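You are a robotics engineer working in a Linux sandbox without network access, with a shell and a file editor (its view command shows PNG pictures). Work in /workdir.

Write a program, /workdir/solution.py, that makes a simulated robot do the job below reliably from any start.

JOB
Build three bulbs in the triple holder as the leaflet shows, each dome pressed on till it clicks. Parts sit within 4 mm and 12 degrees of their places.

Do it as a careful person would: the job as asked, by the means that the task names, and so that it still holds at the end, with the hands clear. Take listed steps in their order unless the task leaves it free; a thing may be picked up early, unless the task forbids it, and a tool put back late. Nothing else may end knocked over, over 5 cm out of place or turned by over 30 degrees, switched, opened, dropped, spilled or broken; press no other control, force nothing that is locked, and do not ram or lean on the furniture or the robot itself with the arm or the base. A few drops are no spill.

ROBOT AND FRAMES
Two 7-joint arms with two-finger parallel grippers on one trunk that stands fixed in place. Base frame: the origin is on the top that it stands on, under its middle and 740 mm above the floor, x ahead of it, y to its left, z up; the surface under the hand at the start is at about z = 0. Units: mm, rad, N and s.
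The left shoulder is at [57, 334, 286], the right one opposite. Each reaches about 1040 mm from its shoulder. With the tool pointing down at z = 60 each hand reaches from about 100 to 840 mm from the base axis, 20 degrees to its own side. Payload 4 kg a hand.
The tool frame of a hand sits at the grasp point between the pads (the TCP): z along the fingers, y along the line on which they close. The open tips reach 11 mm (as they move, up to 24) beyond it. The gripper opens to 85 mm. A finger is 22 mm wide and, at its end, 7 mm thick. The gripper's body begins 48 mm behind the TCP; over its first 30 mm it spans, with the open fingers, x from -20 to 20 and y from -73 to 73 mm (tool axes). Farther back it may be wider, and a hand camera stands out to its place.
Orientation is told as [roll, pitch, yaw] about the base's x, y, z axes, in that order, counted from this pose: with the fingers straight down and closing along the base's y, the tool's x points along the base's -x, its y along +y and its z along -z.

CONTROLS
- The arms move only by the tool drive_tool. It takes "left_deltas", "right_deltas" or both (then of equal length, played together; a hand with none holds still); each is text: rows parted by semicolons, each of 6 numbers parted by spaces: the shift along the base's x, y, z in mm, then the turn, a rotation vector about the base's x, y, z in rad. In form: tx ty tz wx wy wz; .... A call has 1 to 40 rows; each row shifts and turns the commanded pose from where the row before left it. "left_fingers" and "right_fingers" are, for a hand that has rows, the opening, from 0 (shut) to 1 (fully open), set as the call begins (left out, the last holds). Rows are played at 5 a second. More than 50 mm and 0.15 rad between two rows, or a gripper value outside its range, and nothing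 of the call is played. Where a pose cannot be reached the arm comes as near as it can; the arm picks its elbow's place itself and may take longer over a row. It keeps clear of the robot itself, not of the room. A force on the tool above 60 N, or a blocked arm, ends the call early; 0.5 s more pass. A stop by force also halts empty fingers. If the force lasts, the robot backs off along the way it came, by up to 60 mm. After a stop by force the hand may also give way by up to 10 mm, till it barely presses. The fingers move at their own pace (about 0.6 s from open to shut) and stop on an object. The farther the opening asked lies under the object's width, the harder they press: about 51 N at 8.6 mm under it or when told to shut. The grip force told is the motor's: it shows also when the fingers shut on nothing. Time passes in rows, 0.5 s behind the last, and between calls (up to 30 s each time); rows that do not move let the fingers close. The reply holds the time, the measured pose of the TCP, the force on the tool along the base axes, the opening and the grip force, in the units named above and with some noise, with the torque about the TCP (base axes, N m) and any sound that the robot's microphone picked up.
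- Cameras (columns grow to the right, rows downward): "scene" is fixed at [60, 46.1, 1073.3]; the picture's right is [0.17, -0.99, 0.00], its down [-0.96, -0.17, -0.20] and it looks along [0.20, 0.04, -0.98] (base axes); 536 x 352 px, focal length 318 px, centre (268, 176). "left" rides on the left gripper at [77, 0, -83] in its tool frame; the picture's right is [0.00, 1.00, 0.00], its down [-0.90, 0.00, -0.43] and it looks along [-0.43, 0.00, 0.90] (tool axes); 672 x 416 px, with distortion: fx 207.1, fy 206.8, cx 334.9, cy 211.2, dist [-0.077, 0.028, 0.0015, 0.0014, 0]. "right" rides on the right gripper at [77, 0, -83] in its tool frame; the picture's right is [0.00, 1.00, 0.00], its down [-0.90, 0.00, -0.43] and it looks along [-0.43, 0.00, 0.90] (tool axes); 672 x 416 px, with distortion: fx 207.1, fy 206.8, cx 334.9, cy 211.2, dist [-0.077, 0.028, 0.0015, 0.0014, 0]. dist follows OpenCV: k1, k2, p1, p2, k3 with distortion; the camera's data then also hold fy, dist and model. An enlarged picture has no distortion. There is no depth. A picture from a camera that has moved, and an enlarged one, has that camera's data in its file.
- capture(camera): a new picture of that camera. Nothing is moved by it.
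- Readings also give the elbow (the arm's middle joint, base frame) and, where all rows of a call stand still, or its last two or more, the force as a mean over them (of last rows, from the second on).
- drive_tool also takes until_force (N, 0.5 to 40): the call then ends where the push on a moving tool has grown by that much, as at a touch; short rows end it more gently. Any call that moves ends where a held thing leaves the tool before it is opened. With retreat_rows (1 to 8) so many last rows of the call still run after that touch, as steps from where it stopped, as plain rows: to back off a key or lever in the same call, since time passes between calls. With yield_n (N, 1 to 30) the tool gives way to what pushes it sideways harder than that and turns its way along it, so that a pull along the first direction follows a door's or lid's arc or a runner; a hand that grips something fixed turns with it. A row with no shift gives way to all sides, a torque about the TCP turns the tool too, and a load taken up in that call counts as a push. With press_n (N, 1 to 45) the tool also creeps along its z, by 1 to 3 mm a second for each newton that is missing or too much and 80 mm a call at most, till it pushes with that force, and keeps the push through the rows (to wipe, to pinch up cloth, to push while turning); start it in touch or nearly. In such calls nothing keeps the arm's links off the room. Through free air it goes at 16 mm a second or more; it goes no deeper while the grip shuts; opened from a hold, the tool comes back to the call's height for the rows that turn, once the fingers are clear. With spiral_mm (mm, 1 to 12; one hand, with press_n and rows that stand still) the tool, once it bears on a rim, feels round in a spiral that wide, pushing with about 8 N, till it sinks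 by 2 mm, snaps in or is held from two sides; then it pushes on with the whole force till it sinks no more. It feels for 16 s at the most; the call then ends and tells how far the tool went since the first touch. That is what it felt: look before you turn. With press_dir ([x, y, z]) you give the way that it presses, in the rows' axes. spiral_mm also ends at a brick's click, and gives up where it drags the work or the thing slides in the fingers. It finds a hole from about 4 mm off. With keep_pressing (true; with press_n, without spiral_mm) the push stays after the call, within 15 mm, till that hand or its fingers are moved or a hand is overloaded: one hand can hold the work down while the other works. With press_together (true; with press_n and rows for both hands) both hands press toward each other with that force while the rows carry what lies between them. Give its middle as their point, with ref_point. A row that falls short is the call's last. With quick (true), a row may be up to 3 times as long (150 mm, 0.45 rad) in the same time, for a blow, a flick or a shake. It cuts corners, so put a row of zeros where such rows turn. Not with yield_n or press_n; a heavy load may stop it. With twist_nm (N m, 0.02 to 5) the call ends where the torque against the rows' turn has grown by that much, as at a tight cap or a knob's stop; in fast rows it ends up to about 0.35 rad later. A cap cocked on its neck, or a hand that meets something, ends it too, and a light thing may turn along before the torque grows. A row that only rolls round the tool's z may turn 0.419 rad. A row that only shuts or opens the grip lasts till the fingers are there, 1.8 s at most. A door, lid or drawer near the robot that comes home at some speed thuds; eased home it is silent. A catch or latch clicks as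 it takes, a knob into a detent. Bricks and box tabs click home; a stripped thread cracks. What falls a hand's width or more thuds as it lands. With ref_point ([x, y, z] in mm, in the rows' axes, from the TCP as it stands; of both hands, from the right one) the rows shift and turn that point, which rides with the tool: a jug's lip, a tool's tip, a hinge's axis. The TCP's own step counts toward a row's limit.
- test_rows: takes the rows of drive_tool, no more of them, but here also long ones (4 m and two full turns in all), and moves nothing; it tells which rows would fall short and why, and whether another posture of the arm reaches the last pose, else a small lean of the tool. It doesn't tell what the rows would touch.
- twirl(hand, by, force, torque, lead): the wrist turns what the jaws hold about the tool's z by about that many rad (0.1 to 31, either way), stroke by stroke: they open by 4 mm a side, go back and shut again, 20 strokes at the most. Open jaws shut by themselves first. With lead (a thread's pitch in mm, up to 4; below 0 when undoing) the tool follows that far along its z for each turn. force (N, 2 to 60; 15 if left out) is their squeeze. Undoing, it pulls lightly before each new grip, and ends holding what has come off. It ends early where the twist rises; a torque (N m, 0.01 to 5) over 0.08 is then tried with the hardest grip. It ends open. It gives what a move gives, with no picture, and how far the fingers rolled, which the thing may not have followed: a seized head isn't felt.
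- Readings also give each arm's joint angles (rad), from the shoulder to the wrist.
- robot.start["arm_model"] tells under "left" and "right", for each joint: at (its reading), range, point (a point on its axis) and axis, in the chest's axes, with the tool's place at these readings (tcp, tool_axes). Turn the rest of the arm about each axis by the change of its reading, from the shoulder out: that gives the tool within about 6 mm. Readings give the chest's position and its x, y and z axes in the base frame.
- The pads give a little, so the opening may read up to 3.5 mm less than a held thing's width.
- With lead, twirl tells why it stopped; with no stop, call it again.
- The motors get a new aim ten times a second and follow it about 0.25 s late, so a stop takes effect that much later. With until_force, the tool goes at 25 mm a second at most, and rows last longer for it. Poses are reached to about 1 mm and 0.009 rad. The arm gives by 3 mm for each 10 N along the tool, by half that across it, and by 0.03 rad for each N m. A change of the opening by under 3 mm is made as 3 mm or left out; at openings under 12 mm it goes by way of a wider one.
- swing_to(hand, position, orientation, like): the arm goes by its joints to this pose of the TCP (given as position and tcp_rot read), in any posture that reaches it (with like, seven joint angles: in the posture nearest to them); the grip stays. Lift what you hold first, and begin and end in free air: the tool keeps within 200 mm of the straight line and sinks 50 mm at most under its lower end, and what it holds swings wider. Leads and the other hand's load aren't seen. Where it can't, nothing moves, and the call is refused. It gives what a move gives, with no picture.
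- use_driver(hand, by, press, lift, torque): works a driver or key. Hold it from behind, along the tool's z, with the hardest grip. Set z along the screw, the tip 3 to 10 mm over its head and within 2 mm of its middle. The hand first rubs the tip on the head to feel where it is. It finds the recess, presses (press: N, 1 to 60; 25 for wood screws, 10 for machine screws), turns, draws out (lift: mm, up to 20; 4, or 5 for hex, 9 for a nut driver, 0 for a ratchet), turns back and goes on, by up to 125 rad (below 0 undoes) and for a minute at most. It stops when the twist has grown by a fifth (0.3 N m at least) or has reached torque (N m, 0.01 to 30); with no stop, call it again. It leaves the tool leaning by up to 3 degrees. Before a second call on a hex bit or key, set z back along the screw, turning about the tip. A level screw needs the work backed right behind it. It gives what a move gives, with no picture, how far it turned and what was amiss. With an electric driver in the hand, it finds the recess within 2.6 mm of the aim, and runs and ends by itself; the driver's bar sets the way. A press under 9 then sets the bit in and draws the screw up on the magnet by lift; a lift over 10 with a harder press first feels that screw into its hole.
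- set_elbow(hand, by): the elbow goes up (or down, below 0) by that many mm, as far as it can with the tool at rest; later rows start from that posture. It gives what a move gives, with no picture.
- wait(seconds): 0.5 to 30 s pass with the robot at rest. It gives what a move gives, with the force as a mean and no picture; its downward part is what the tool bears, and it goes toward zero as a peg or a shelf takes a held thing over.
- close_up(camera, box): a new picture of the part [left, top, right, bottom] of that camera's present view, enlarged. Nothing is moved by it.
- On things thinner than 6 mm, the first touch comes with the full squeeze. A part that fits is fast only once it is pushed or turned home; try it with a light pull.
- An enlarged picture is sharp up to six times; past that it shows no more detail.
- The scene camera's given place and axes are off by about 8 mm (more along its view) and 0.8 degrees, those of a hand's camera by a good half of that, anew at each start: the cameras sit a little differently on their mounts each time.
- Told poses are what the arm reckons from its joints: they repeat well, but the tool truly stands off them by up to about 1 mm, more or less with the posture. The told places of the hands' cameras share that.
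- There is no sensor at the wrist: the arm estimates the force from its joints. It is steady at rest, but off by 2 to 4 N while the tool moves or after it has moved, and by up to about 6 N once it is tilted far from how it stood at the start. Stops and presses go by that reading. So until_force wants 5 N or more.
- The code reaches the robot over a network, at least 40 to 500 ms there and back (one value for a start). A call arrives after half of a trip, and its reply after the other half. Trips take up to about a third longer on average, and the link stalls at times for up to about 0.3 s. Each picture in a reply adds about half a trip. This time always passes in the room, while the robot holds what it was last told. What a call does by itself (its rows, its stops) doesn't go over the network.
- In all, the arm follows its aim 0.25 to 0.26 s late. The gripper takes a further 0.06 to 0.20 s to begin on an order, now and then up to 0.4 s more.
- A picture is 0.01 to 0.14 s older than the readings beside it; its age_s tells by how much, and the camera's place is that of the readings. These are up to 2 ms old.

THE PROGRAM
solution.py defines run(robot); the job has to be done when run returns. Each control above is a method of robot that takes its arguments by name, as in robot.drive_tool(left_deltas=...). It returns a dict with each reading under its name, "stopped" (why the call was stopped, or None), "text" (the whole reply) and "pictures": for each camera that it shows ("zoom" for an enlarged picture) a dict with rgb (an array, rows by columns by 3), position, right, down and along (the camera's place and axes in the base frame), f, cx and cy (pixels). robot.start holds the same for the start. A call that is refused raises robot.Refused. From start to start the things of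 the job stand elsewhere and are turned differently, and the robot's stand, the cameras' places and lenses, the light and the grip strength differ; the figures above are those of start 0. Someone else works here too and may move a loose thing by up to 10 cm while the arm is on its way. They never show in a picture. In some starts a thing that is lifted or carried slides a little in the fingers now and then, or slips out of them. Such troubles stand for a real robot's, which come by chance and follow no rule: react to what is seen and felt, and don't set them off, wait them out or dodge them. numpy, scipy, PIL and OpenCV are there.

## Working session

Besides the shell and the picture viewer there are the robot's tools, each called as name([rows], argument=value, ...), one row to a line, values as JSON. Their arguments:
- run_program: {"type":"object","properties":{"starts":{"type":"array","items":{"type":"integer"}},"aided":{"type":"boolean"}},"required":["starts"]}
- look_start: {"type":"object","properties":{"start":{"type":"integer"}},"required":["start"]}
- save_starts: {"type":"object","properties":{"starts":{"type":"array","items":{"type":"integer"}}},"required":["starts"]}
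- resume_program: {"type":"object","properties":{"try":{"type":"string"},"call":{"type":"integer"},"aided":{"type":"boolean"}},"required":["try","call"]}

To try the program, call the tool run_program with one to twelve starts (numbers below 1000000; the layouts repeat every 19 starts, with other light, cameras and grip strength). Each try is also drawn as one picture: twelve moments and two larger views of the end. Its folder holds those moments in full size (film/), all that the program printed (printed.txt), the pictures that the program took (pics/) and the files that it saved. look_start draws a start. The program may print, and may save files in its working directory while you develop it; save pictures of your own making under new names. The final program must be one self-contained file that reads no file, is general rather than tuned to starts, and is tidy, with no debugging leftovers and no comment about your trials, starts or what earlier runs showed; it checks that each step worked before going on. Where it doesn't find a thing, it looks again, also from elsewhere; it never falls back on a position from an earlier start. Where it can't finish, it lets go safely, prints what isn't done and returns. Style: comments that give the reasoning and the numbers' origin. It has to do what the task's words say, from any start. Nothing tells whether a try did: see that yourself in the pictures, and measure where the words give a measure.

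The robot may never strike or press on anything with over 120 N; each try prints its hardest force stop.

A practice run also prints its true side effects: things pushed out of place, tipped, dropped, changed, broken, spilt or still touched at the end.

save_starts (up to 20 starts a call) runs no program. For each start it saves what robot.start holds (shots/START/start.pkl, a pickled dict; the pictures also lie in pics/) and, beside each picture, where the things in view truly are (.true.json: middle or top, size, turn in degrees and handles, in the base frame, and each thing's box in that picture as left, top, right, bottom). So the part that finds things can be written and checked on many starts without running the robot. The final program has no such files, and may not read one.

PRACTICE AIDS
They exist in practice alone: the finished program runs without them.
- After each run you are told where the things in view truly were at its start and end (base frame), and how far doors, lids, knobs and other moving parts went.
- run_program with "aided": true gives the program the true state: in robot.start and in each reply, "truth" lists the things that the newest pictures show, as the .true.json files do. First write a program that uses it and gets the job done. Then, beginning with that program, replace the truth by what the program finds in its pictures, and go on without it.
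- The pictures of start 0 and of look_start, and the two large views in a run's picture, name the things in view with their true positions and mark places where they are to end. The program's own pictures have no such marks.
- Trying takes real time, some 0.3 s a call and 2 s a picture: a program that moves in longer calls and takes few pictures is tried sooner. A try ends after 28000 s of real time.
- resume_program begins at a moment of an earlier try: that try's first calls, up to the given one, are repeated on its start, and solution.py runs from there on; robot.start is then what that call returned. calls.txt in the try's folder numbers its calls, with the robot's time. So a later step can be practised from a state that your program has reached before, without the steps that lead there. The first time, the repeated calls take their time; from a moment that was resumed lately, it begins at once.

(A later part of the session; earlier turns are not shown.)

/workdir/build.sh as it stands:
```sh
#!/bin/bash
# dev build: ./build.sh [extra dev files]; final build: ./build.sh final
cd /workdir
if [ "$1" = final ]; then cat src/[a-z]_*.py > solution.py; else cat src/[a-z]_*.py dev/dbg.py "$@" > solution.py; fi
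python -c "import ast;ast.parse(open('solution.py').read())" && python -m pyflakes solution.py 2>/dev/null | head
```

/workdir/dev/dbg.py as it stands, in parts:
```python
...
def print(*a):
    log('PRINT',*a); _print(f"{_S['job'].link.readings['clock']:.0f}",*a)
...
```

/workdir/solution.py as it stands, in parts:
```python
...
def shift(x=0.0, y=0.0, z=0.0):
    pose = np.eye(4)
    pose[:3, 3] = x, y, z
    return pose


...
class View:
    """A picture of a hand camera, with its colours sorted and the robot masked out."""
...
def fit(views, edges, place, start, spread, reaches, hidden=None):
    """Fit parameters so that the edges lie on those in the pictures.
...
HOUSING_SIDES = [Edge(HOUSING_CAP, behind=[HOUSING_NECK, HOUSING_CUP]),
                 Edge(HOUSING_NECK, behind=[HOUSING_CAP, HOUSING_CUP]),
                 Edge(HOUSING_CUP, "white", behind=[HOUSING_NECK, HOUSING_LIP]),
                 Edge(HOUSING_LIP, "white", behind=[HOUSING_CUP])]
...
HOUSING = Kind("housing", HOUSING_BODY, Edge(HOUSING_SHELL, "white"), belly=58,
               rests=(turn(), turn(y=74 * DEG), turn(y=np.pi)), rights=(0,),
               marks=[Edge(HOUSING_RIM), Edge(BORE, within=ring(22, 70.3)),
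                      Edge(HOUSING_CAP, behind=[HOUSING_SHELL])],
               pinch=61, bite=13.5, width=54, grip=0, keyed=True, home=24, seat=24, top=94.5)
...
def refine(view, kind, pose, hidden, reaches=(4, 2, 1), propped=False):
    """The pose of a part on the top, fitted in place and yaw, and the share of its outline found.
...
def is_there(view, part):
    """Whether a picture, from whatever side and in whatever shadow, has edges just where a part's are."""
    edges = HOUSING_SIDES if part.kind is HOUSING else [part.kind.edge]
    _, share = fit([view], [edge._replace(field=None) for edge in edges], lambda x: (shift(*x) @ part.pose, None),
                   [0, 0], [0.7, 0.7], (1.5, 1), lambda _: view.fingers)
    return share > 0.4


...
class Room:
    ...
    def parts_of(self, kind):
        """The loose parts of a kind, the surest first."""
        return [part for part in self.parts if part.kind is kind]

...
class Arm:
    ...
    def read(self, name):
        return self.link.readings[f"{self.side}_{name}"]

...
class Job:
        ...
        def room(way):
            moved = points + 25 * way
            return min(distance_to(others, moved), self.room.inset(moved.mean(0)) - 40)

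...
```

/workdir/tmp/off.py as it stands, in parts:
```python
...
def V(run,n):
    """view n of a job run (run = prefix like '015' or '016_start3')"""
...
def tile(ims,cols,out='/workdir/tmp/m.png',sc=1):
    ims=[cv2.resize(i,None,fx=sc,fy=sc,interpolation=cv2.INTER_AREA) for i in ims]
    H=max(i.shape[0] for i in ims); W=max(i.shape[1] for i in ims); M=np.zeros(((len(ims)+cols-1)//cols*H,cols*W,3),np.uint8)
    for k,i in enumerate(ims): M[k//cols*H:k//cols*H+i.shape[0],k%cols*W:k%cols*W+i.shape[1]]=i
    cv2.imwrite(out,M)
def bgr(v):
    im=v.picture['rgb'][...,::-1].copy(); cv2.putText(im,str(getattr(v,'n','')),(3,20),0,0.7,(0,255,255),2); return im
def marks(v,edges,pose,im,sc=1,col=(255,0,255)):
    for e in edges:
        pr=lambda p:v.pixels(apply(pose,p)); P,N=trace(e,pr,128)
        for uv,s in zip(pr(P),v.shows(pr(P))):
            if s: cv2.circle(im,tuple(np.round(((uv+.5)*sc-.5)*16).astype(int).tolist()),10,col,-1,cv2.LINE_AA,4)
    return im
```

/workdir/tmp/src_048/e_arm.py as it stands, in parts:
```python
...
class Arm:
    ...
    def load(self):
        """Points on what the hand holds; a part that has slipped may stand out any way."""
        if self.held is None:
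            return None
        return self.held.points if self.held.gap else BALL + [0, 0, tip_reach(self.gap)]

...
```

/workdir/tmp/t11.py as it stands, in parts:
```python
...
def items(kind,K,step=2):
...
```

run_program(starts=[132,133,134,135,136,137,138,139,140,141,142,143])

```text
start 132: the program ran to its end; ended at 706 s after 483 calls; force stops 0; side effects: none; picture: runs/048_start132/film.png
truly, at the start (base frame, mm): bulb housing middle [384.0, 224.0, 35.0], turned 95.0 degrees; lamp driver middle [389.0, -311.0, 19.0], turned -102.0 degrees; diode plate middle [94.0, -153.0, 8.0], turned -90.0 degrees; bulb housing middle [204.0, 365.0, 35.0], turned -11.0 degrees; lamp driver middle [347.0, -447.0, 19.0], turned 58.0 degrees; diode plate middle [329.0, -393.0, 8.0], turned 48.0 degrees; bulb housing middle [112.0, 77.0, 35.0], turned -19.0 degrees; lamp driver middle [270.0, -303.0, 19.0], turned -29.0 degrees; bulb dome middle [384.0, -53.0, 16.0], turned -148.0 degrees; bulb dome middle [368.0, 95.0, 16.0], turned -162.0 degrees; bulb dome middle [87.0, -73.0, 16.0], turned -151.0 degrees; leaflet middle [570.0, -101.0, 133.0], turned -88.0 degrees; housing board middle [210.0, 170.0, 11.0], turned -90.0 degrees
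truly, at the end (base frame, mm): bulb housing middle [250.0, -125.0, 59.0], turned 91.0 degrees; bulb housing middle [250.0, -35.0, 59.0], turned -89.0 degrees; diode plate middle [250.0, -35.0, 98.0], turned 109.0 degrees; bulb housing middle [250.0, -215.0, 59.0], turned -90.0 degrees; bulb dome middle [250.0, -125.0, 104.0], turned -150.0 degrees; bulb dome middle [250.0, -35.0, 104.0], turned 168.0 degrees; bulb dome middle [250.0, -215.0, 104.0], turned -116.0 degrees; driver board block middle [200.0, -400.0, 9.0], turned -90.0 degrees
All three bulbs are built.

start 133: the program ran to its end; ended at 605 s after 450 calls; force stops 0; side effects: none; picture: runs/048_start133/film.png
truly, at the start (base frame, mm): bulb housing middle [440.0, 64.0, 35.0], turned 79.0 degrees; lamp driver middle [440.0, -289.0, 19.0], turned -134.0 degrees; diode plate middle [450.0, -43.0, 8.0], turned -94.0 degrees; bulb housing middle [138.0, 12.0, 35.0], turned -98.0 degrees; lamp driver middle [467.0, -334.0, 19.0], turned -51.0 degrees; diode plate middle [367.0, -245.0, 8.0], turned -12.0 degrees; bulb housing middle [521.0, 177.0, 35.0], turned -133.0 degrees; lamp driver middle [185.0, -191.0, 19.0], turned 170.0 degrees; diode plate middle [438.0, -236.0, 8.0], turned 152.0 degrees; bulb dome middle [406.0, -130.0, 16.0], turned 134.0 degrees; bulb dome middle [428.0, 140.0, 16.0], turned -179.0 degrees; bulb dome middle [439.0, 335.0, 16.0], turned 93.0 degrees; leaflet middle [601.0, -101.0, 133.0], turned -91.0 degrees; housing board middle [260.0, 220.0, 11.0], turned -90.0 degrees; driver board block middle [250.0, -350.0, 9.0], turned -90.0 degrees
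truly, at the end (base frame, mm): bulb housing middle [300.0, -75.0, 59.0], turned 90.0 degrees; bulb housing middle [300.0, -165.0, 59.0], turned -89.0 degrees; bulb housing middle [300.0, 15.0, 59.0], turned -89.0 degrees; bulb dome middle [300.0, -165.0, 104.0], turned 164.0 degrees; bulb dome middle [300.0, -75.0, 104.0], turned 152.0 degrees; bulb dome middle [300.0, 15.0, 104.0], turned 33.0 degrees; driver board block middle [250.0, -350.0, 9.0], turned -90.0 degrees
Trying again: a dome has moved.
All three bulbs are built.

start 134: the program ran to its end; ended at 737 s after 491 calls; force stops 0; side effects: none; picture: runs/048_start134/film.png
truly, at the start (base frame, mm): bulb housing middle [400.0, 0.0, 35.0], turned -109.0 degrees; lamp driver middle [501.0, -496.0, 19.0], turned -33.0 degrees; diode plate middle [391.0, -251.0, 8.0], turned 105.0 degrees; bulb housing middle [52.0, 132.0, 35.0], turned 32.0 degrees; lamp driver middle [345.0, -398.0, 19.0], turned 173.0 degrees; diode plate middle [395.0, -336.0, 8.0], turned 154.0 degrees; bulb housing middle [165.0, -236.0, 35.0], turned -46.0 degrees; lamp driver middle [334.0, -546.0, 19.0], turned 46.0 degrees; diode plate middle [131.0, -651.0, 8.0], turned 38.0 degrees; bulb dome middle [426.0, -106.0, 16.0], turned 19.0 degrees; bulb dome middle [202.0, -118.0, 16.0], turned 94.0 degrees; bulb dome middle [489.0, 58.0, 16.0], turned -146.0 degrees; leaflet middle [611.0, -235.0, 133.0], turned -96.0 degrees; driver board block middle [250.0, -500.0, 9.0], turned -90.0 degrees; housing board middle [260.0, 70.0, 11.0], turned -90.0 degrees
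truly, at the end (base frame, mm): bulb housing middle [300.0, -225.0, 59.0], turned -90.0 degrees; diode plate middle [300.0, -135.0, 98.0], turned 127.0 degrees; bulb housing middle [300.0, -135.0, 59.0], turned -90.0 degrees; bulb housing middle [300.0, -315.0, 59.0], turned -90.0 degrees; bulb dome middle [300.0, -225.0, 104.0], turned 19.0 degrees; bulb dome middle [300.0, -315.0, 104.0], turned -25.0 degrees; bulb dome middle [300.0, -135.0, 104.0], turned -177.0 degrees; driver board block middle [250.0, -500.0, 9.0], turned -90.0 degrees
All three bulbs are built.

start 135: the program ran to its end; ended at 627 s after 477 calls; force stops 0; side effects: none; picture: runs/048_start135/film.png
truly, at the start (base frame, mm): bulb housing middle [310.0, 2.0, 35.0], turned -120.0 degrees; lamp driver middle [395.0, -189.0, 19.0], turned 12.0 degrees; diode plate middle [454.0, -289.0, 8.0], turned -146.0 degrees; bulb housing middle [177.0, 21.0, 35.0], turned 93.0 degrees; diode plate middle [515.0, -414.0, 8.0], turned -128.0 degrees; bulb housing middle [452.0, 129.0, 35.0], turned 21.0 degrees; diode plate middle [483.0, -513.0, 8.0], turned 96.0 degrees; bulb dome middle [140.0, -139.0, 16.0], turned 12.0 degrees; bulb dome middle [399.0, -60.0, 16.0], turned 37.0 degrees; bulb dome middle [357.0, 179.0, 16.0], turned -132.0 degrees; leaflet middle [609.0, -116.0, 133.0], turned -90.0 degrees; housing board middle [260.0, 120.0, 11.0], turned -90.0 degrees; driver board block middle [250.0, -450.0, 9.0], turned -90.0 degrees
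truly, at the end (base frame, mm): bulb housing middle [300.0, -265.0, 59.0], turned -89.0 degrees; bulb housing middle [300.0, -175.0, 59.0], turned 90.0 degrees; bulb housing middle [300.0, -85.0, 59.0], turned -90.0 degrees; bulb dome middle [300.0, -265.0, 104.0], turned 70.0 degrees; bulb dome middle [300.0, -175.0, 104.0], turned 38.0 degrees; bulb dome middle [300.0, -85.0, 104.0], turned -161.0 degrees; driver board block middle [250.0, -450.0, 9.0], turned -90.0 degrees
All three bulbs are built.

start 136: the program ran to its end; ended at 782 s after 554 calls; force stops 0; side effects: none; picture: runs/048_start136/film.png
truly, at the start (base frame, mm): bulb housing middle [322.0, 115.0, 35.0], turned -149.0 degrees; lamp driver middle [362.0, -178.0, 19.0], turned 25.0 degrees; diode plate middle [289.0, -551.0, 8.0], turned -122.0 degrees; bulb housing middle [301.0, -17.0, 35.0], turned -121.0 degrees; lamp driver middle [175.0, -168.0, 19.0], turned 163.0 degrees; diode plate middle [368.0, -380.0, 8.0], turned 11.0 degrees; bulb housing middle [90.0, -130.0, 35.0], turned -99.0 degrees; lamp driver middle [389.0, -513.0, 19.0], turned 178.0 degrees; diode plate middle [130.0, -639.0, 8.0], turned 142.0 degrees; bulb dome middle [379.0, 225.0, 16.0], turned -44.0 degrees; bulb dome middle [289.0, 244.0, 16.0], turned 108.0 degrees; bulb dome middle [68.0, 100.0, 16.0], turned -35.0 degrees; leaflet middle [538.0, -178.0, 133.0], turned -92.0 degrees; housing board middle [210.0, 70.0, 11.0], turned -90.0 degrees
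truly, at the end (base frame, mm): bulb housing middle [250.0, -135.0, 59.0], turned -89.0 degrees; bulb housing middle [250.0, -315.0, 59.0], turned -90.0 degrees; bulb dome middle [250.0, -225.0, 104.0], turned -44.0 degrees; bulb dome middle [250.0, -135.0, 104.0], turned 77.0 degrees; bulb dome middle [250.0, -315.0, 104.0], turned 175.0 degrees; driver board block middle [200.0, -500.0, 9.0], turned -90.0 degrees
Trying again: the fingers did not get a housing.
All three bulbs are built.

start 137: the program ran to its end; ended at 634 s after 467 calls; force stops 0; side effects: none; picture: runs/048_start137/film.png
truly, at the start (base frame, mm): bulb housing middle [86.0, 131.0, 35.0], turned -51.0 degrees; lamp driver middle [168.0, -272.0, 19.0], turned 132.0 degrees; diode plate middle [449.0, -274.0, 8.0], turned -143.0 degrees; bulb housing middle [195.0, 20.0, 35.0], turned -34.0 degrees; lamp driver middle [356.0, -514.0, 19.0], turned -44.0 degrees; diode plate middle [414.0, -185.0, 8.0], turned 20.0 degrees; bulb housing middle [196.0, -120.0, 35.0], turned -46.0 degrees; lamp driver middle [428.0, -398.0, 19.0], turned 135.0 degrees; diode plate middle [416.0, -485.0, 8.0], turned 124.0 degrees; bulb dome middle [358.0, 250.0, 16.0], turned -24.0 degrees; bulb dome middle [423.0, 111.0, 16.0], turned -117.0 degrees; bulb dome middle [415.0, -74.0, 16.0], turned -19.0 degrees; leaflet middle [606.0, -87.0, 133.0], turned -89.0 degrees; housing board middle [260.0, 120.0, 11.0], turned -90.0 degrees
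truly, at the end (base frame, mm): bulb housing middle [300.0, -85.0, 59.0], turned -91.0 degrees; bulb housing middle [300.0, -175.0, 59.0], turned -89.0 degrees; bulb housing middle [300.0, -265.0, 59.0], turned -90.0 degrees; bulb dome middle [300.0, -85.0, 104.0], turned -54.0 degrees; bulb dome middle [300.0, -175.0, 104.0], turned -152.0 degrees; bulb dome middle [300.0, -265.0, 104.0], turned -19.0 degrees; driver board block middle [250.0, -450.0, 9.0], turned -90.0 degrees
All three bulbs are built.

start 138: the program ran to its end; ended at 674 s after 507 calls; force stops 0; side effects: none; picture: runs/048_start138/film.png
truly, at the start (base frame, mm): bulb housing middle [482.0, 253.0, 35.0], turned 3.0 degrees; lamp driver middle [416.0, -355.0, 19.0], turned -82.0 degrees; diode plate middle [399.0, -116.0, 8.0], turned 102.0 degrees; bulb housing middle [232.0, -5.0, 35.0], turned 10.0 degrees; lamp driver middle [354.0, -468.0, 19.0], turned -12.0 degrees; diode plate middle [323.0, -307.0, 8.0], turned 160.0 degrees; bulb housing middle [130.0, -51.0, 35.0], turned 160.0 degrees; lamp driver middle [111.0, -398.0, 19.0], turned -18.0 degrees; diode plate middle [108.0, -216.0, 8.0], turned -58.0 degrees; bulb dome middle [456.0, -195.0, 16.0], turned 84.0 degrees; bulb dome middle [445.0, -34.0, 16.0], turned -171.0 degrees; bulb dome middle [430.0, 421.0, 16.0], turned 86.0 degrees; leaflet middle [611.0, -190.0, 133.0], turned -92.0 degrees; housing board middle [260.0, 220.0, 11.0], turned -90.0 degrees; driver board block middle [250.0, -350.0, 9.0], turned -90.0 degrees
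truly, at the end (base frame, mm): bulb housing middle [300.0, 15.0, 59.0], turned -90.0 degrees; bulb housing middle [300.0, -75.0, 59.0], turned 90.0 degrees; bulb housing middle [300.0, -165.0, 59.0], turned -89.0 degrees; bulb dome middle [300.0, -165.0, 104.0], turned 53.0 degrees; bulb dome middle [300.0, -75.0, 104.0], turned -171.0 degrees; bulb dome middle [300.0, 15.0, 104.0], turned 27.0 degrees; driver board block middle [250.0, -350.0, 9.0], turned -90.0 degrees
Trying again: a driver is not where it was.
All three bulbs are built.

start 139: the program ran to its end; ended at 612 s after 450 calls; force stops 0; side effects: none; picture: runs/048_start139/film.png
truly, at the start (base frame, mm): bulb housing middle [299.0, 410.0, 35.0], turned -126.0 degrees; lamp driver middle [400.0, -300.0, 19.0], turned 17.0 degrees; diode plate middle [315.0, -526.0, 8.0], turned -169.0 degrees; bulb housing middle [47.0, 150.0, 35.0], turned -128.0 degrees; lamp driver middle [410.0, -226.0, 19.0], turned 5.0 degrees; diode plate middle [196.0, -166.0, 8.0], turned 41.0 degrees; bulb housing middle [165.0, 102.0, 35.0], turned -73.0 degrees; lamp driver middle [343.0, -393.0, 19.0], turned 14.0 degrees; diode plate middle [330.0, -264.0, 8.0], turned 117.0 degrees; bulb dome middle [111.0, -117.0, 16.0], turned -27.0 degrees; bulb dome middle [374.0, 183.0, 16.0], turned 17.0 degrees; bulb dome middle [406.0, -19.0, 16.0], turned 112.0 degrees; leaflet middle [588.0, -141.0, 133.0], turned -90.0 degrees; tray middle [370.0, 850.0, 14.0], turned -90.0 degrees; housing board middle [263.0, 271.0, 11.0], turned -95.0 degrees
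truly, at the end (base frame, mm): bulb housing middle [300.0, 15.0, 59.0], turned 90.0 degrees; diode plate middle [300.0, -165.0, 98.0], turned -111.0 degrees; bulb housing middle [300.0, -75.0, 59.0], turned 90.0 degrees; bulb housing middle [300.0, -165.0, 59.0], turned -90.0 degrees; bulb dome middle [300.0, -165.0, 104.0], turned 33.0 degrees; bulb dome middle [300.0, 15.0, 104.0], turned -10.0 degrees; bulb dome middle [300.0, -75.0, 104.0], turned 140.0 degrees; driver board block middle [250.0, -350.0, 9.0], turned -90.0 degrees
All three bulbs are built.

start 140: the program ran to its end; ended at 772 s after 458 calls; force stops 0; side effects: none; picture: runs/048_start140/film.png
truly, at the start (base frame, mm): bulb housing middle [352.0, 222.0, 35.0], turned 172.0 degrees; lamp driver middle [390.0, -178.0, 19.0], turned 48.0 degrees; diode plate middle [161.0, -212.0, 8.0], turned -27.0 degrees; bulb housing middle [425.0, -116.0, 35.0], turned 94.0 degrees; diode plate middle [359.0, -340.0, 8.0], turned 0.0 degrees; bulb housing middle [159.0, -22.0, 35.0], turned -126.0 degrees; lamp driver middle [311.0, -426.0, 19.0], turned -110.0 degrees; diode plate middle [435.0, -310.0, 8.0], turned 2.0 degrees; bulb dome middle [388.0, 391.0, 16.0], turned -104.0 degrees; bulb dome middle [171.0, 101.0, 16.0], turned -132.0 degrees; bulb dome middle [346.0, 65.0, 16.0], turned -176.0 degrees; leaflet middle [627.0, -51.0, 133.0], turned -89.0 degrees; housing board middle [260.0, 170.0, 11.0], turned -90.0 degrees
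truly, at the end (base frame, mm): bulb housing middle [300.0, -215.0, 59.0], turned 90.0 degrees; bulb housing middle [300.0, -125.0, 59.0], turned 89.0 degrees; bulb dome middle [300.0, -35.0, 104.0], turned -163.0 degrees; bulb dome middle [300.0, -125.0, 104.0], turned -162.0 degrees; bulb dome middle [300.0, -215.0, 104.0], turned 124.0 degrees; driver board block middle [250.0, -400.0, 9.0], turned -90.0 degrees
All three bulbs are built.

start 141: the program ran to its end; ended at 808 s after 533 calls; force stops 0; side effects: none; picture: runs/048_start141/film.png
truly, at the start (base frame, mm): bulb housing middle [383.0, 158.0, 35.0], turned 59.0 degrees; diode plate middle [396.0, -325.0, 8.0], turned -152.0 degrees; bulb housing middle [445.0, 284.0, 35.0], turned -93.0 degrees; lamp driver middle [353.0, -249.0, 19.0], turned 119.0 degrees; diode plate middle [390.0, -447.0, 8.0], turned 30.0 degrees; bulb housing middle [139.0, -4.0, 35.0], turned -158.0 degrees; lamp driver middle [316.0, -409.0, 19.0], turned -47.0 degrees; diode plate middle [137.0, -248.0, 8.0], turned 70.0 degrees; bulb dome middle [68.0, 165.0, 16.0], turned -110.0 degrees; bulb dome middle [422.0, -214.0, 16.0], turned -139.0 degrees; bulb dome middle [537.0, 74.0, 16.0], turned 100.0 degrees; housing board middle [224.0, 62.0, 11.0], turned -114.0 degrees; leaflet middle [593.0, -264.0, 133.0], turned -87.0 degrees
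truly, at the end (base frame, mm): bulb housing middle [300.0, -175.0, 59.0], turned 90.0 degrees; bulb housing middle [300.0, -85.0, 59.0], turned -90.0 degrees; bulb housing middle [300.0, -265.0, 59.0], turned -90.0 degrees; diode plate middle [301.0, -85.0, 98.0], turned 70.0 degrees; bulb dome middle [300.0, -85.0, 104.0], turned -140.0 degrees; bulb dome middle [300.0, -265.0, 104.0], turned -169.0 degrees; bulb dome middle [300.0, -175.0, 104.0], turned 70.0 degrees; driver board block middle [250.0, -450.0, 9.0], turned -90.0 degrees
All three bulbs are built.

start 142: the program ran to its end; ended at 548 s after 446 calls; force stops 0; side effects: none; picture: runs/048_start142/film.png
truly, at the start (base frame, mm): bulb housing middle [237.0, -101.0, 35.0], turned 102.0 degrees; lamp driver middle [320.0, -354.0, 19.0], turned 143.0 degrees; diode plate middle [408.0, -460.0, 8.0], turned -122.0 degrees; bulb housing middle [378.0, -57.0, 35.0], turned 127.0 degrees; lamp driver middle [670.0, -245.0, 19.0], turned -144.0 degrees; diode plate middle [662.0, -100.0, 8.0], turned 66.0 degrees; bulb housing middle [333.0, 57.0, 35.0], turned -73.0 degrees; lamp driver middle [572.0, -134.0, 19.0], turned -77.0 degrees; diode plate middle [533.0, -522.0, 8.0], turned 105.0 degrees; bulb dome middle [310.0, -268.0, 16.0], turned 175.0 degrees; bulb dome middle [236.0, 94.0, 16.0], turned -118.0 degrees; bulb dome middle [119.0, 163.0, 16.0], turned -28.0 degrees; leaflet middle [492.0, 154.0, 133.0], turned -39.0 degrees; driver board block middle [495.0, -354.0, 9.0], turned -45.0 degrees
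truly, at the end (base frame, mm): bulb housing middle [336.0, -123.0, 59.0], turned 134.0 degrees; bulb housing middle [400.0, -187.0, 59.0], turned 135.0 degrees; bulb housing middle [272.0, -60.0, 59.0], turned -44.0 degrees; bulb dome middle [400.0, -187.0, 104.0], turned -172.0 degrees; bulb dome middle [336.0, -123.0, 104.0], turned -100.0 degrees; bulb dome middle [272.0, -60.0, 104.0], turned -42.0 degrees; leaflet middle [492.0, 154.0, 133.0], turned -39.0 degrees
Trying again: a diode plate slipped.
Trying again: a diode plate is not in its place.
All three bulbs are built.

start 143: the program ran to its end; ended at 791 s after 557 calls; force stops 0; side effects: none; picture: runs/048_start143/film.png
truly, at the start (base frame, mm): bulb housing middle [82.0, 194.0, 35.0], turned 109.0 degrees; lamp driver middle [483.0, -364.0, 19.0], turned 2.0 degrees; diode plate middle [202.0, -134.0, 8.0], turned -142.0 degrees; bulb housing middle [346.0, 157.0, 35.0], turned 96.0 degrees; lamp driver middle [208.0, -485.0, 19.0], turned -18.0 degrees; diode plate middle [379.0, -453.0, 8.0], turned 53.0 degrees; bulb housing middle [233.0, 36.0, 35.0], turned -179.0 degrees; lamp driver middle [375.0, -295.0, 19.0], turned 60.0 degrees; diode plate middle [415.0, -203.0, 8.0], turned 152.0 degrees; bulb dome middle [509.0, 173.0, 16.0], turned 56.0 degrees; bulb dome middle [445.0, -2.0, 16.0], turned 179.0 degrees; bulb dome middle [362.0, 444.0, 16.0], turned -6.0 degrees; leaflet middle [603.0, -150.0, 133.0], turned -90.0 degrees; housing board middle [260.0, 220.0, 11.0], turned -90.0 degrees
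truly, at the end (base frame, mm): bulb housing middle [300.0, 15.0, 59.0], turned 91.0 degrees; diode plate middle [301.0, 15.0, 98.0], turned -141.0 degrees; bulb housing middle [300.0, -75.0, 59.0], turned 90.0 degrees; bulb housing middle [300.0, -165.0, 59.0], turned -90.0 degrees; bulb dome middle [300.0, -75.0, 104.0], turned 30.0 degrees; bulb dome middle [300.0, -165.0, 104.0], turned 153.0 degrees; bulb dome middle [300.0, 15.0, 104.0], turned -66.0 degrees; driver board block middle [250.0, -350.0, 9.0], turned -90.0 degrees
Trying again: a housing has moved.
All three bulbs are built.
```

```bash
cd /workdir; ls runs/048_start142/pics | head -8; ls runs/048_start142/pics | wc -l; ls runs/048_start142/film; cat runs/048_start142/pics/$(ls runs/048_start142/pics | grep zoom | grep json | tail -1); tail -5 runs/048_start142/calls.txt; cat runs/048_start142/printed.txt
```

```text
000_left.json
000_left.png
000_right.json
000_right.png
000_scene.json
000_scene.png
015_left.json
015_left.png
162
00_0s.png
01_29s.png
02_52s.png
03_92s.png
04_116s.png
05_147s.png
06_183s.png
07_230s.png
08_287s.png
09_377s.png
10_465s.png
11_548s.png
{"position": [273.1, -60.0, 255.8], "right": [0.8658, -0.5004, 0.0015], "down": [-0.4534, -0.7835, 0.4249], "along": [-0.2114, -0.3685, -0.9053], "f": 606.8, "cx": 340.3, "cy": 519.4, "age_s": 0.035}442 541.8 s drive_tool
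443 542.7 s drive_tool
444 542.8 s test_rows
445 545.1 s drive_tool
446 548.0 s drive_tool
Trying again: a diode plate slipped.
Trying again: a diode plate is not in its place.
All three bulbs are built.
```

View /workdir/runs/048_start142/film.png

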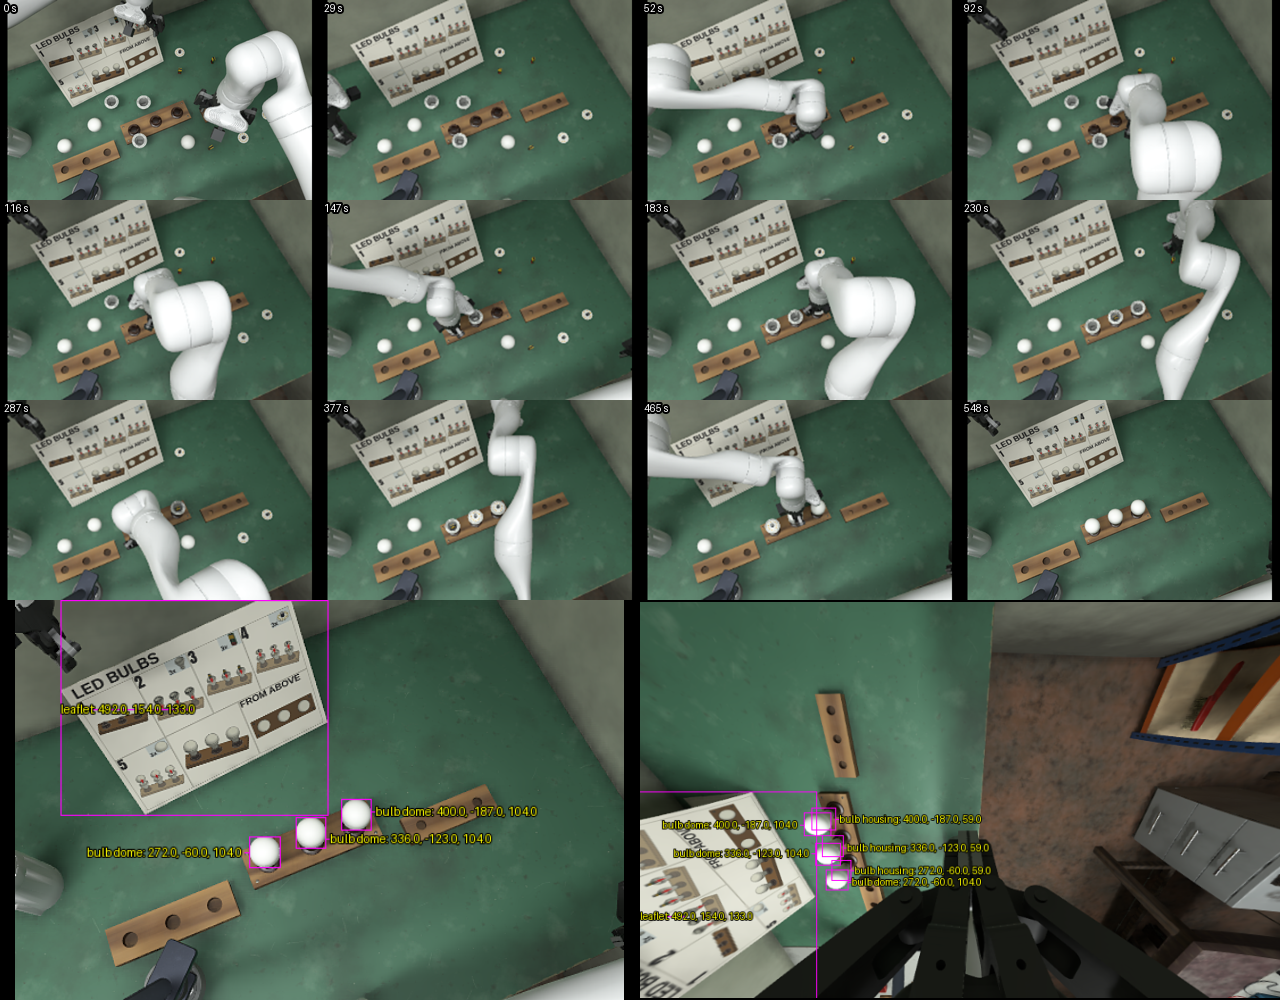

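```bash
cd /workdir && cat > tmp/t50.py <<'EOF'
import glob,json,cv2,numpy as np,sys
rows=[]
for R in sorted(glob.glob(f'/workdir/runs/{sys.argv[1]}_start*')):
    ims=[]
    for j in sorted(glob.glob(R+'/pics/*zoom*.json')):
        d=json.load(open(j)); p=np.array(d['position'])
        if abs(p[2]-255)>3 or d['f']<500: continue
        A=np.array([d['right'],d['down'],d['along']]); l=A@np.array([0,0,94-p[2]]); u,v=d['f']*l[0]/l[2]+d['cx'],d['f']*l[1]/l[2]+d['cy']; r=d['f']/l[2]*36
        im=cv2.imread(j[:-4]+'png'); s=55/r
        ims.append(cv2.warpAffine(cv2.GaussianBlur(im,(0,0),0.9),np.array([[s,0,55-s*u],[0,s,55-s*v]]),(110,110)))
    row=np.zeros((110,110*14,3),np.uint8)
    for k,i in enumerate(ims[:14]): row[:,110*k:110*k+110]=i
    cv2.putText(row,R[-3:],(1480,60),0,0.8,(0,255,255),2); rows.append(row); print(R[-3:],len(ims),end='; ')
cv2.imwrite('/workdir/tmp/m.png',np.vstack(rows))
EOF
python tmp/t50.py 048
```

```text
132 12; 133 12; 134 12; 135 12; 136 12; 137 12; 138 12; 139 12; 140 12; 141 5; 142 13; 143 12; 
```

View /workdir/tmp/m.png

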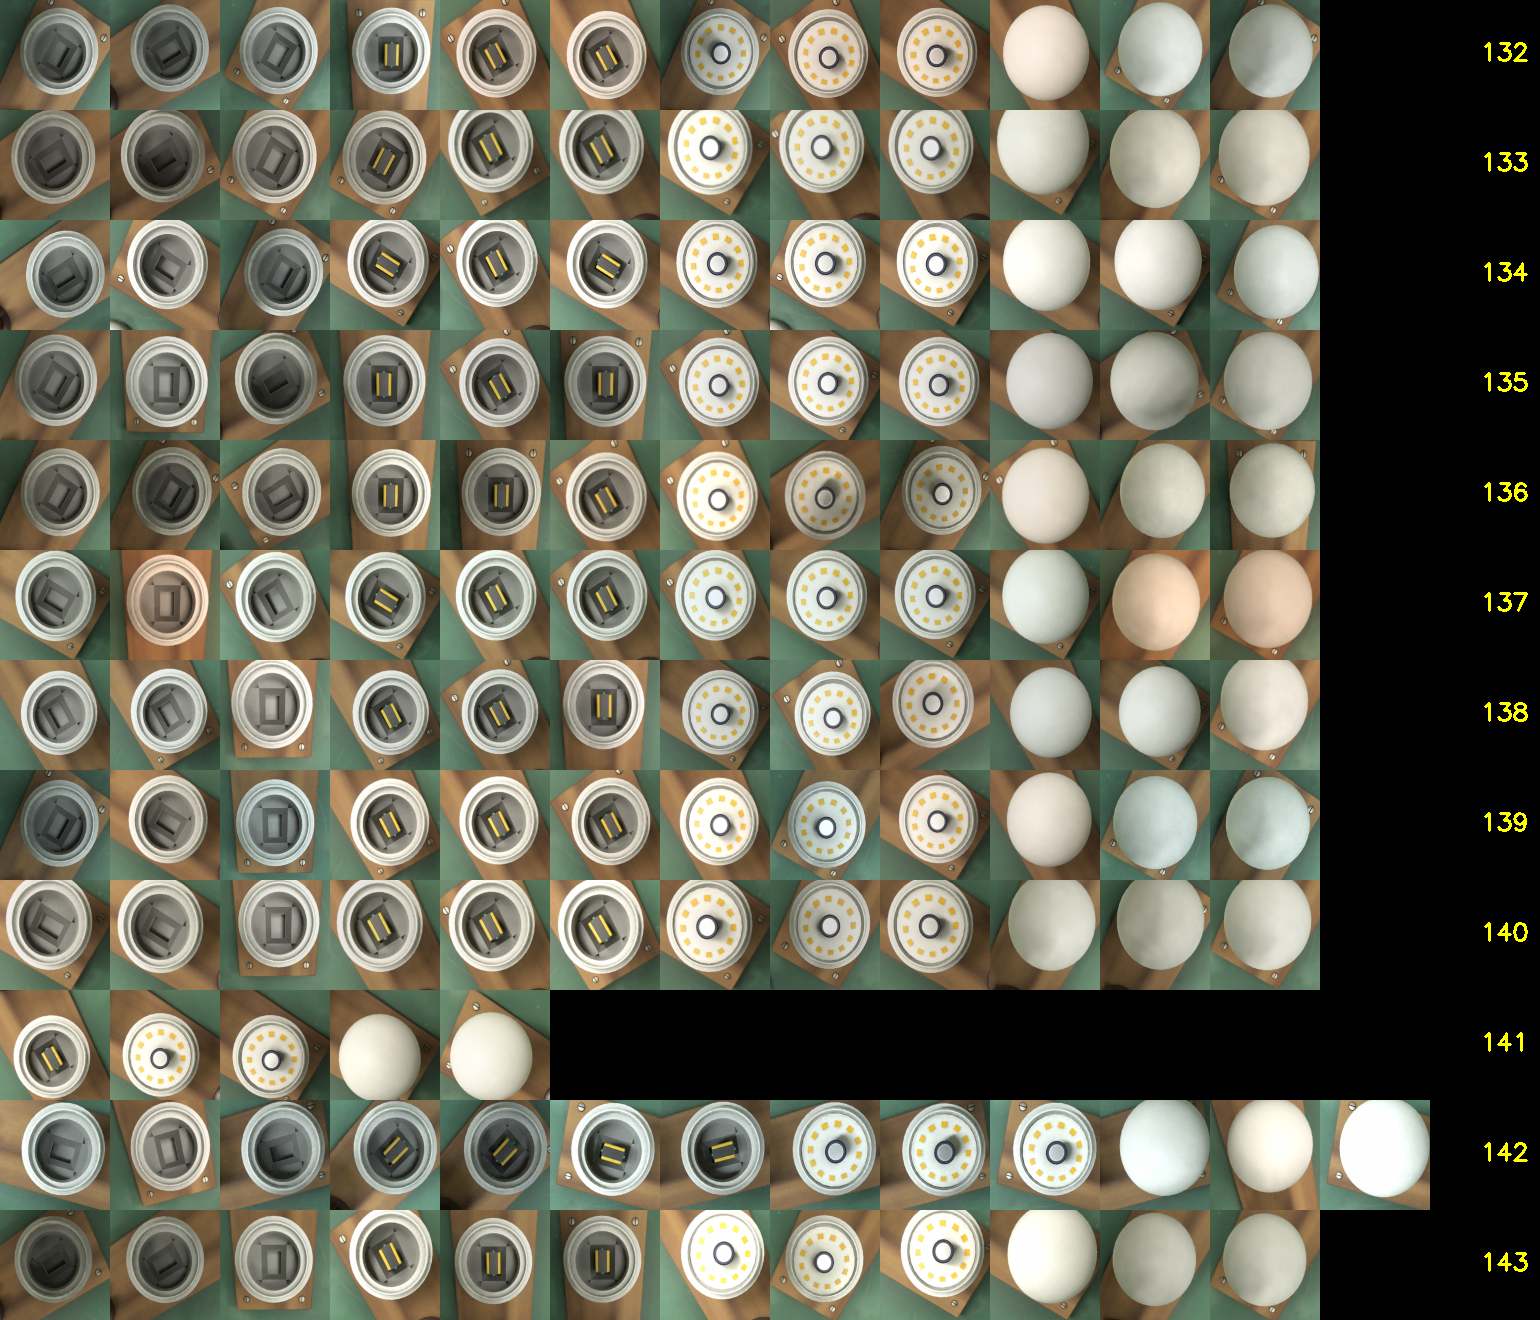

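```bash
cd /workdir && cat > tmp/t51.py <<'EOF'
import glob,json,cv2,numpy as np,sys,os
def tiles(run,sel):
    out=[]
    for j in sorted(glob.glob(f'/workdir/runs/{run}/pics/*.json')):
        d=json.load(open(j)); n=int(os.path.basename(j)[:3])
        if sel(n,d,j):
            im=cv2.resize(cv2.imread(j[:-4]+'png'),(224,139),interpolation=cv2.INTER_AREA); cv2.putText(im,f'{run[-3:]}:{n}',(2,14),0,0.5,(0,255,255),2); out.append(im)
    return out+[np.zeros((139,224,3),np.uint8)]*(-len(out)%7)
def times(run): return {int(l.split()[0]):float(l.split()[1]) for l in open(f'/workdir/runs/{run}/calls.txt') if l[0].isdigit()}
T=tiles('048_start141',lambda n,d,j:abs(d['position'][2]-255)<9 and d['f']>500)
t=times('048_start142'); T+=tiles('048_start142',lambda n,d,j:292<t.get(n,0)<345)[:14]
for run,a,b in (('048_start136',125,260),('048_start143',125,260)):
    t=times(run); T+=tiles(run,lambda n,d,j:a<t.get(n,0)<b and 'zoom' in j)[:14]
cv2.imwrite('/workdir/tmp/m.png',np.vstack([np.hstack(T[i:i+7]) for i in range(0,len(T),7)]))
EOF
python tmp/t51.py
```

```text
(no output)
```

View /workdir/tmp/m.png

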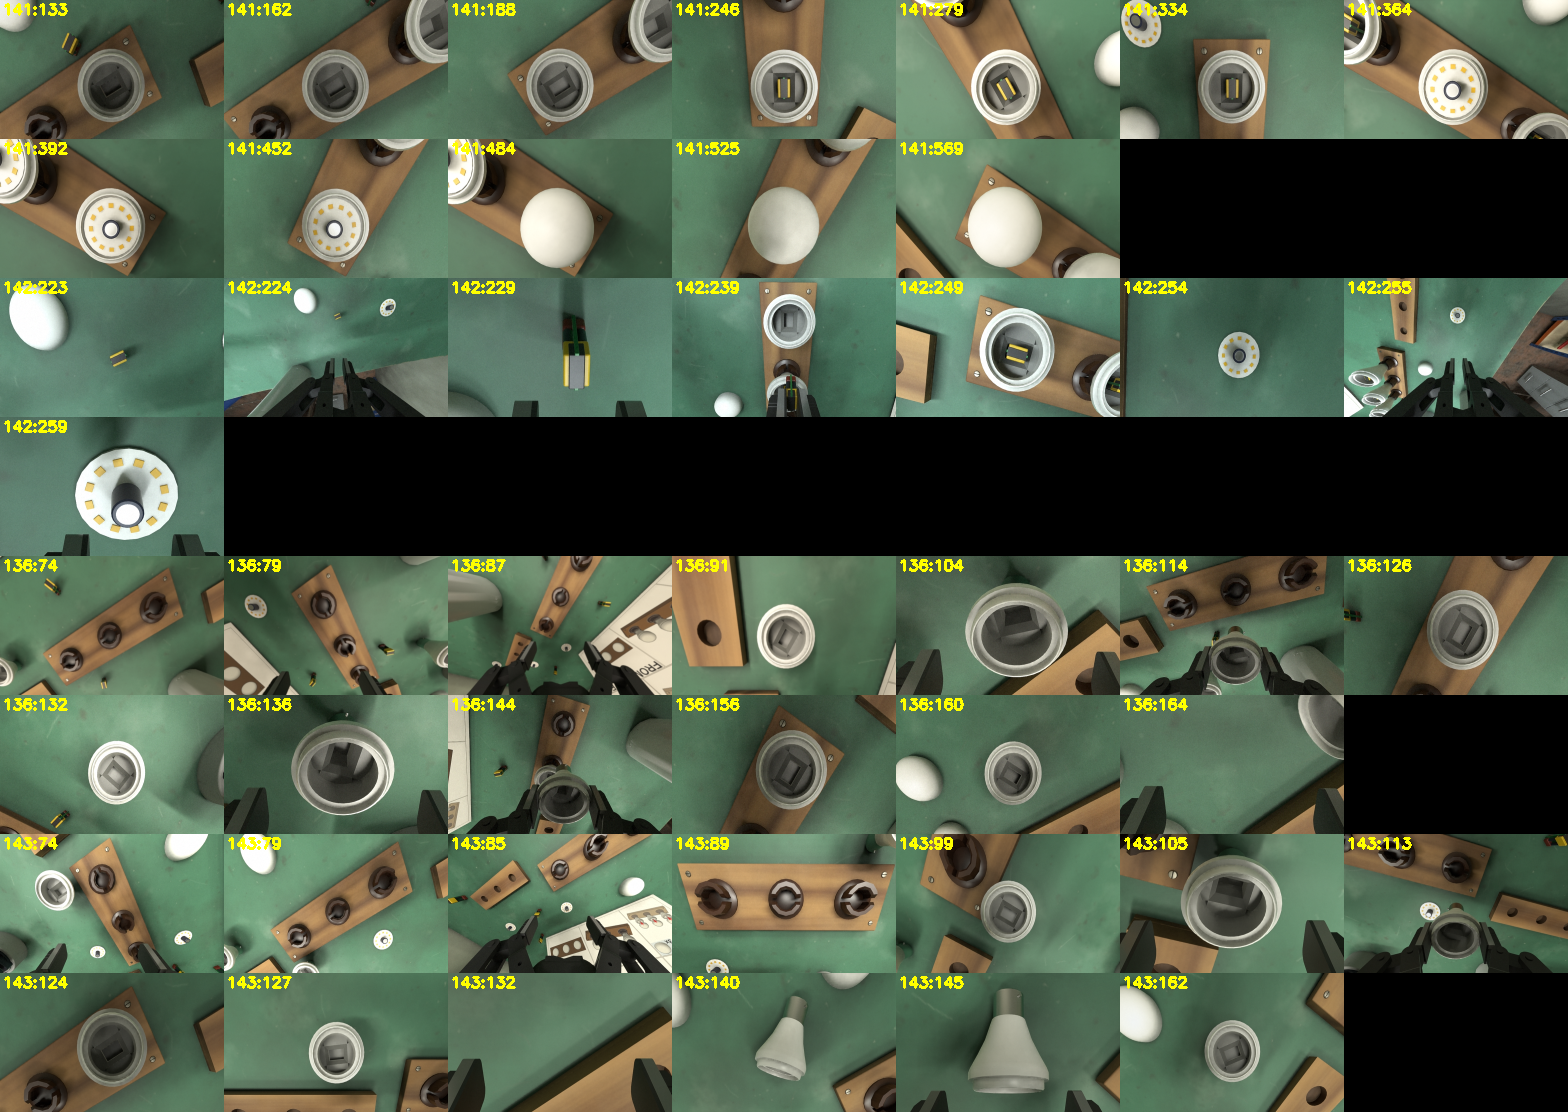

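```bash
cd /workdir && sed -n 150,180p runs/048_start136/calls.txt | tr '\n' ';'; ls runs/048_start136/pics | grep png | sed -n 26,42p | tr '\n' ' '; cat runs/048_start136/pics/164_zoom.json; cp solution.py tmp/final_048.py; ./build.sh
```

```text
150 230.4 s test_rows;151 233.1 s drive_tool;152 235.1 s drive_tool;153 236.7 s drive_tool;154 236.8 s test_rows;155 240.4 s drive_tool;156 243.5 s drive_tool;157 245.1 s drive_tool;158 245.2 s close_up;159 247.7 s drive_tool;160 249.2 s drive_tool;161 250.4 s drive_tool;162 251.4 s test_rows;163 253.2 s drive_tool;164 256.6 s drive_tool;165 257.4 s drive_tool;166 259.8 s drive_tool;167 261.9 s drive_tool;168 262.0 s test_rows;169 263.6 s drive_tool;170 263.8 s test_rows;171 266.8 s drive_tool;172 272.7 s swing_to;173 275.7 s drive_tool;174 275.8 s test_rows;175 277.9 s drive_tool;176 280.6 s drive_tool;177 280.7 s close_up;178 280.9 s capture;179 281.9 s test_rows;180 283.1 s drive_tool;136_zoom.png 144_zoom.png 156_zoom.png 160_zoom.png 161_left.png 164_zoom.png 172_left.png 175_zoom.png 176_left.png 186_zoom.png 208_zoom.png 209_left.png 212_zoom.png 219_zoom.png 230_zoom.png 234_zoom.png 235_left.png {"position": [377.2, 61.8, 189.9], "right": [-0.698, -0.7161, -0.0027], "down": [-0.6464, 0.6284, 0.4327], "along": [-0.3082, 0.3038, -0.9015], "f": 844.2, "cx": 340.4, "cy": 144.5, "age_s": 0.091}
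```

run_program(starts=[136])

```text
start 136: the program ran to its end; ended at 693 s after 508 calls; force stops 0; side effects: none; picture: runs/049_start136/film.png
truly, at the start (base frame, mm): bulb housing middle [322.0, 115.0, 35.0], turned -149.0 degrees; lamp driver middle [362.0, -178.0, 19.0], turned 25.0 degrees; diode plate middle [289.0, -551.0, 8.0], turned -122.0 degrees; bulb housing middle [301.0, -17.0, 35.0], turned -121.0 degrees; lamp driver middle [175.0, -168.0, 19.0], turned 163.0 degrees; diode plate middle [368.0, -380.0, 8.0], turned 11.0 degrees; bulb housing middle [90.0, -130.0, 35.0], turned -99.0 degrees; lamp driver middle [389.0, -513.0, 19.0], turned 178.0 degrees; diode plate middle [130.0, -639.0, 8.0], turned 142.0 degrees; bulb dome middle [379.0, 225.0, 16.0], turned -44.0 degrees; bulb dome middle [289.0, 244.0, 16.0], turned 108.0 degrees; bulb dome middle [68.0, 100.0, 16.0], turned -35.0 degrees; leaflet middle [538.0, -178.0, 133.0], turned -92.0 degrees; housing board middle [210.0, 70.0, 11.0], turned -90.0 degrees
truly, at the end (base frame, mm): bulb housing middle [250.0, -135.0, 59.0], turned -90.0 degrees; bulb housing middle [250.0, -315.0, 59.0], turned -90.0 degrees; bulb dome middle [250.0, -225.0, 104.0], turned -43.0 degrees; bulb dome middle [250.0, -135.0, 104.0], turned 79.0 degrees; bulb dome middle [250.0, -315.0, 104.0], turned 175.0 degrees; driver board block middle [200.0, -500.0, 9.0], turned -90.0 degrees
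686 All three bulbs are built.
filled [4, 4, 4] views 83 calls 342 cpu 43 wall 623
```

```bash
cd /workdir && cp tmp/final_048.py solution.py; grep -n "take <housing" -A1 runs/049_start136/log.txt; cat > tmp/t52.py <<'EOF'
exec(open('/workdir/tmp/off.py').read())
import re
L=open('/workdir/runs/049_start136/log.txt').read()
n=int(re.findall(r'take <housing.*\n.*V(\d+)',L)[2]); w=V('049_start136',n); print(w.picture['position'],w.picture['right'])
d=json.load(open('/workdir/runs/048_start136/pics/164_zoom.json')); d={k:np.array(x) if isinstance(x,list) else x for k,x in d.items()}
d['rgb']=cv2.imread('/workdir/runs/048_start136/pics/164_zoom.png')[...,::-1].copy()
v=View(d,w.arm); part=w.room.parts_of(HOUSING)[0]; print(part.middle)
pose,share=refine(v,HOUSING,part.pose,v.fingers); print('refine',share,pose[:3,3]-part.pose[:3,3],'there',is_there(v,part))
print(fit([v],[e._replace(field=None) for e in HOUSING_SIDES],lambda x:(shift(*x)@part.pose,None),[0,0],[.7,.7],(1.5,1),lambda _:v.fingers))
tile([marks(v,HOUSING_SIDES,part.pose,bgr(v)),marks(w,HOUSING_SIDES,part.pose,bgr(w)),cv2.imread('/workdir/runs/048_start136/pics/172_left.png'),cv2.imread('/workdir/runs/048_start136/pics/175_zoom.png')],2)
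EOF
python tmp/t52.py; sed -n 126,146p runs/048_start136/calls.txt | tr '\n' ';'
```

```text
140:  148.1   take <housing [300.8 -16.8  58. ] yaw 60 zz 1.00 s0.61 t1.06 o1> Pick(left h315 l0 w54.1)
141-  148.1     V19 left f 847
--
201:  183.8   take <housing [  89.  -129.5   58. ] yaw 81 zz 1.00 s0.85 t1.47 o1> Pick(left h276 l0 w54.1)
202-  183.8     V24 left f 846
--
258:  213.6   take <housing [322.3 116.2  58. ] yaw 30 zz 1.00 s0.85 t1.48 o1> Pick(left h315 l0 w54.1)
259-  213.6     V29 left f 844
[377.2  62.1 190. ] [-0.7  -0.71 -0.  ]
[322.31 116.24  58.  ]
refine 0.0 [0. 0. 0.] there False
(array([0.16, 0.13]), np.float64(0.34146341463414637))
126 201.7 s drive_tool;127 203.5 s drive_tool;128 204.3 s drive_tool;129 204.4 s test_rows;130 205.6 s drive_tool;131 205.7 s close_up;132 206.0 s test_rows;133 209.2 s drive_tool;134 209.2 s close_up;135 209.4 s capture;136 210.9 s test_rows;137 212.1 s drive_tool;138 212.2 s close_up;139 214.4 s drive_tool;140 216.4 s drive_tool;141 218.2 s drive_tool;142 219.8 s drive_tool;143 220.1 s test_rows;144 223.0 s drive_tool;145 223.1 s capture;146 224.6 s test_rows;
```

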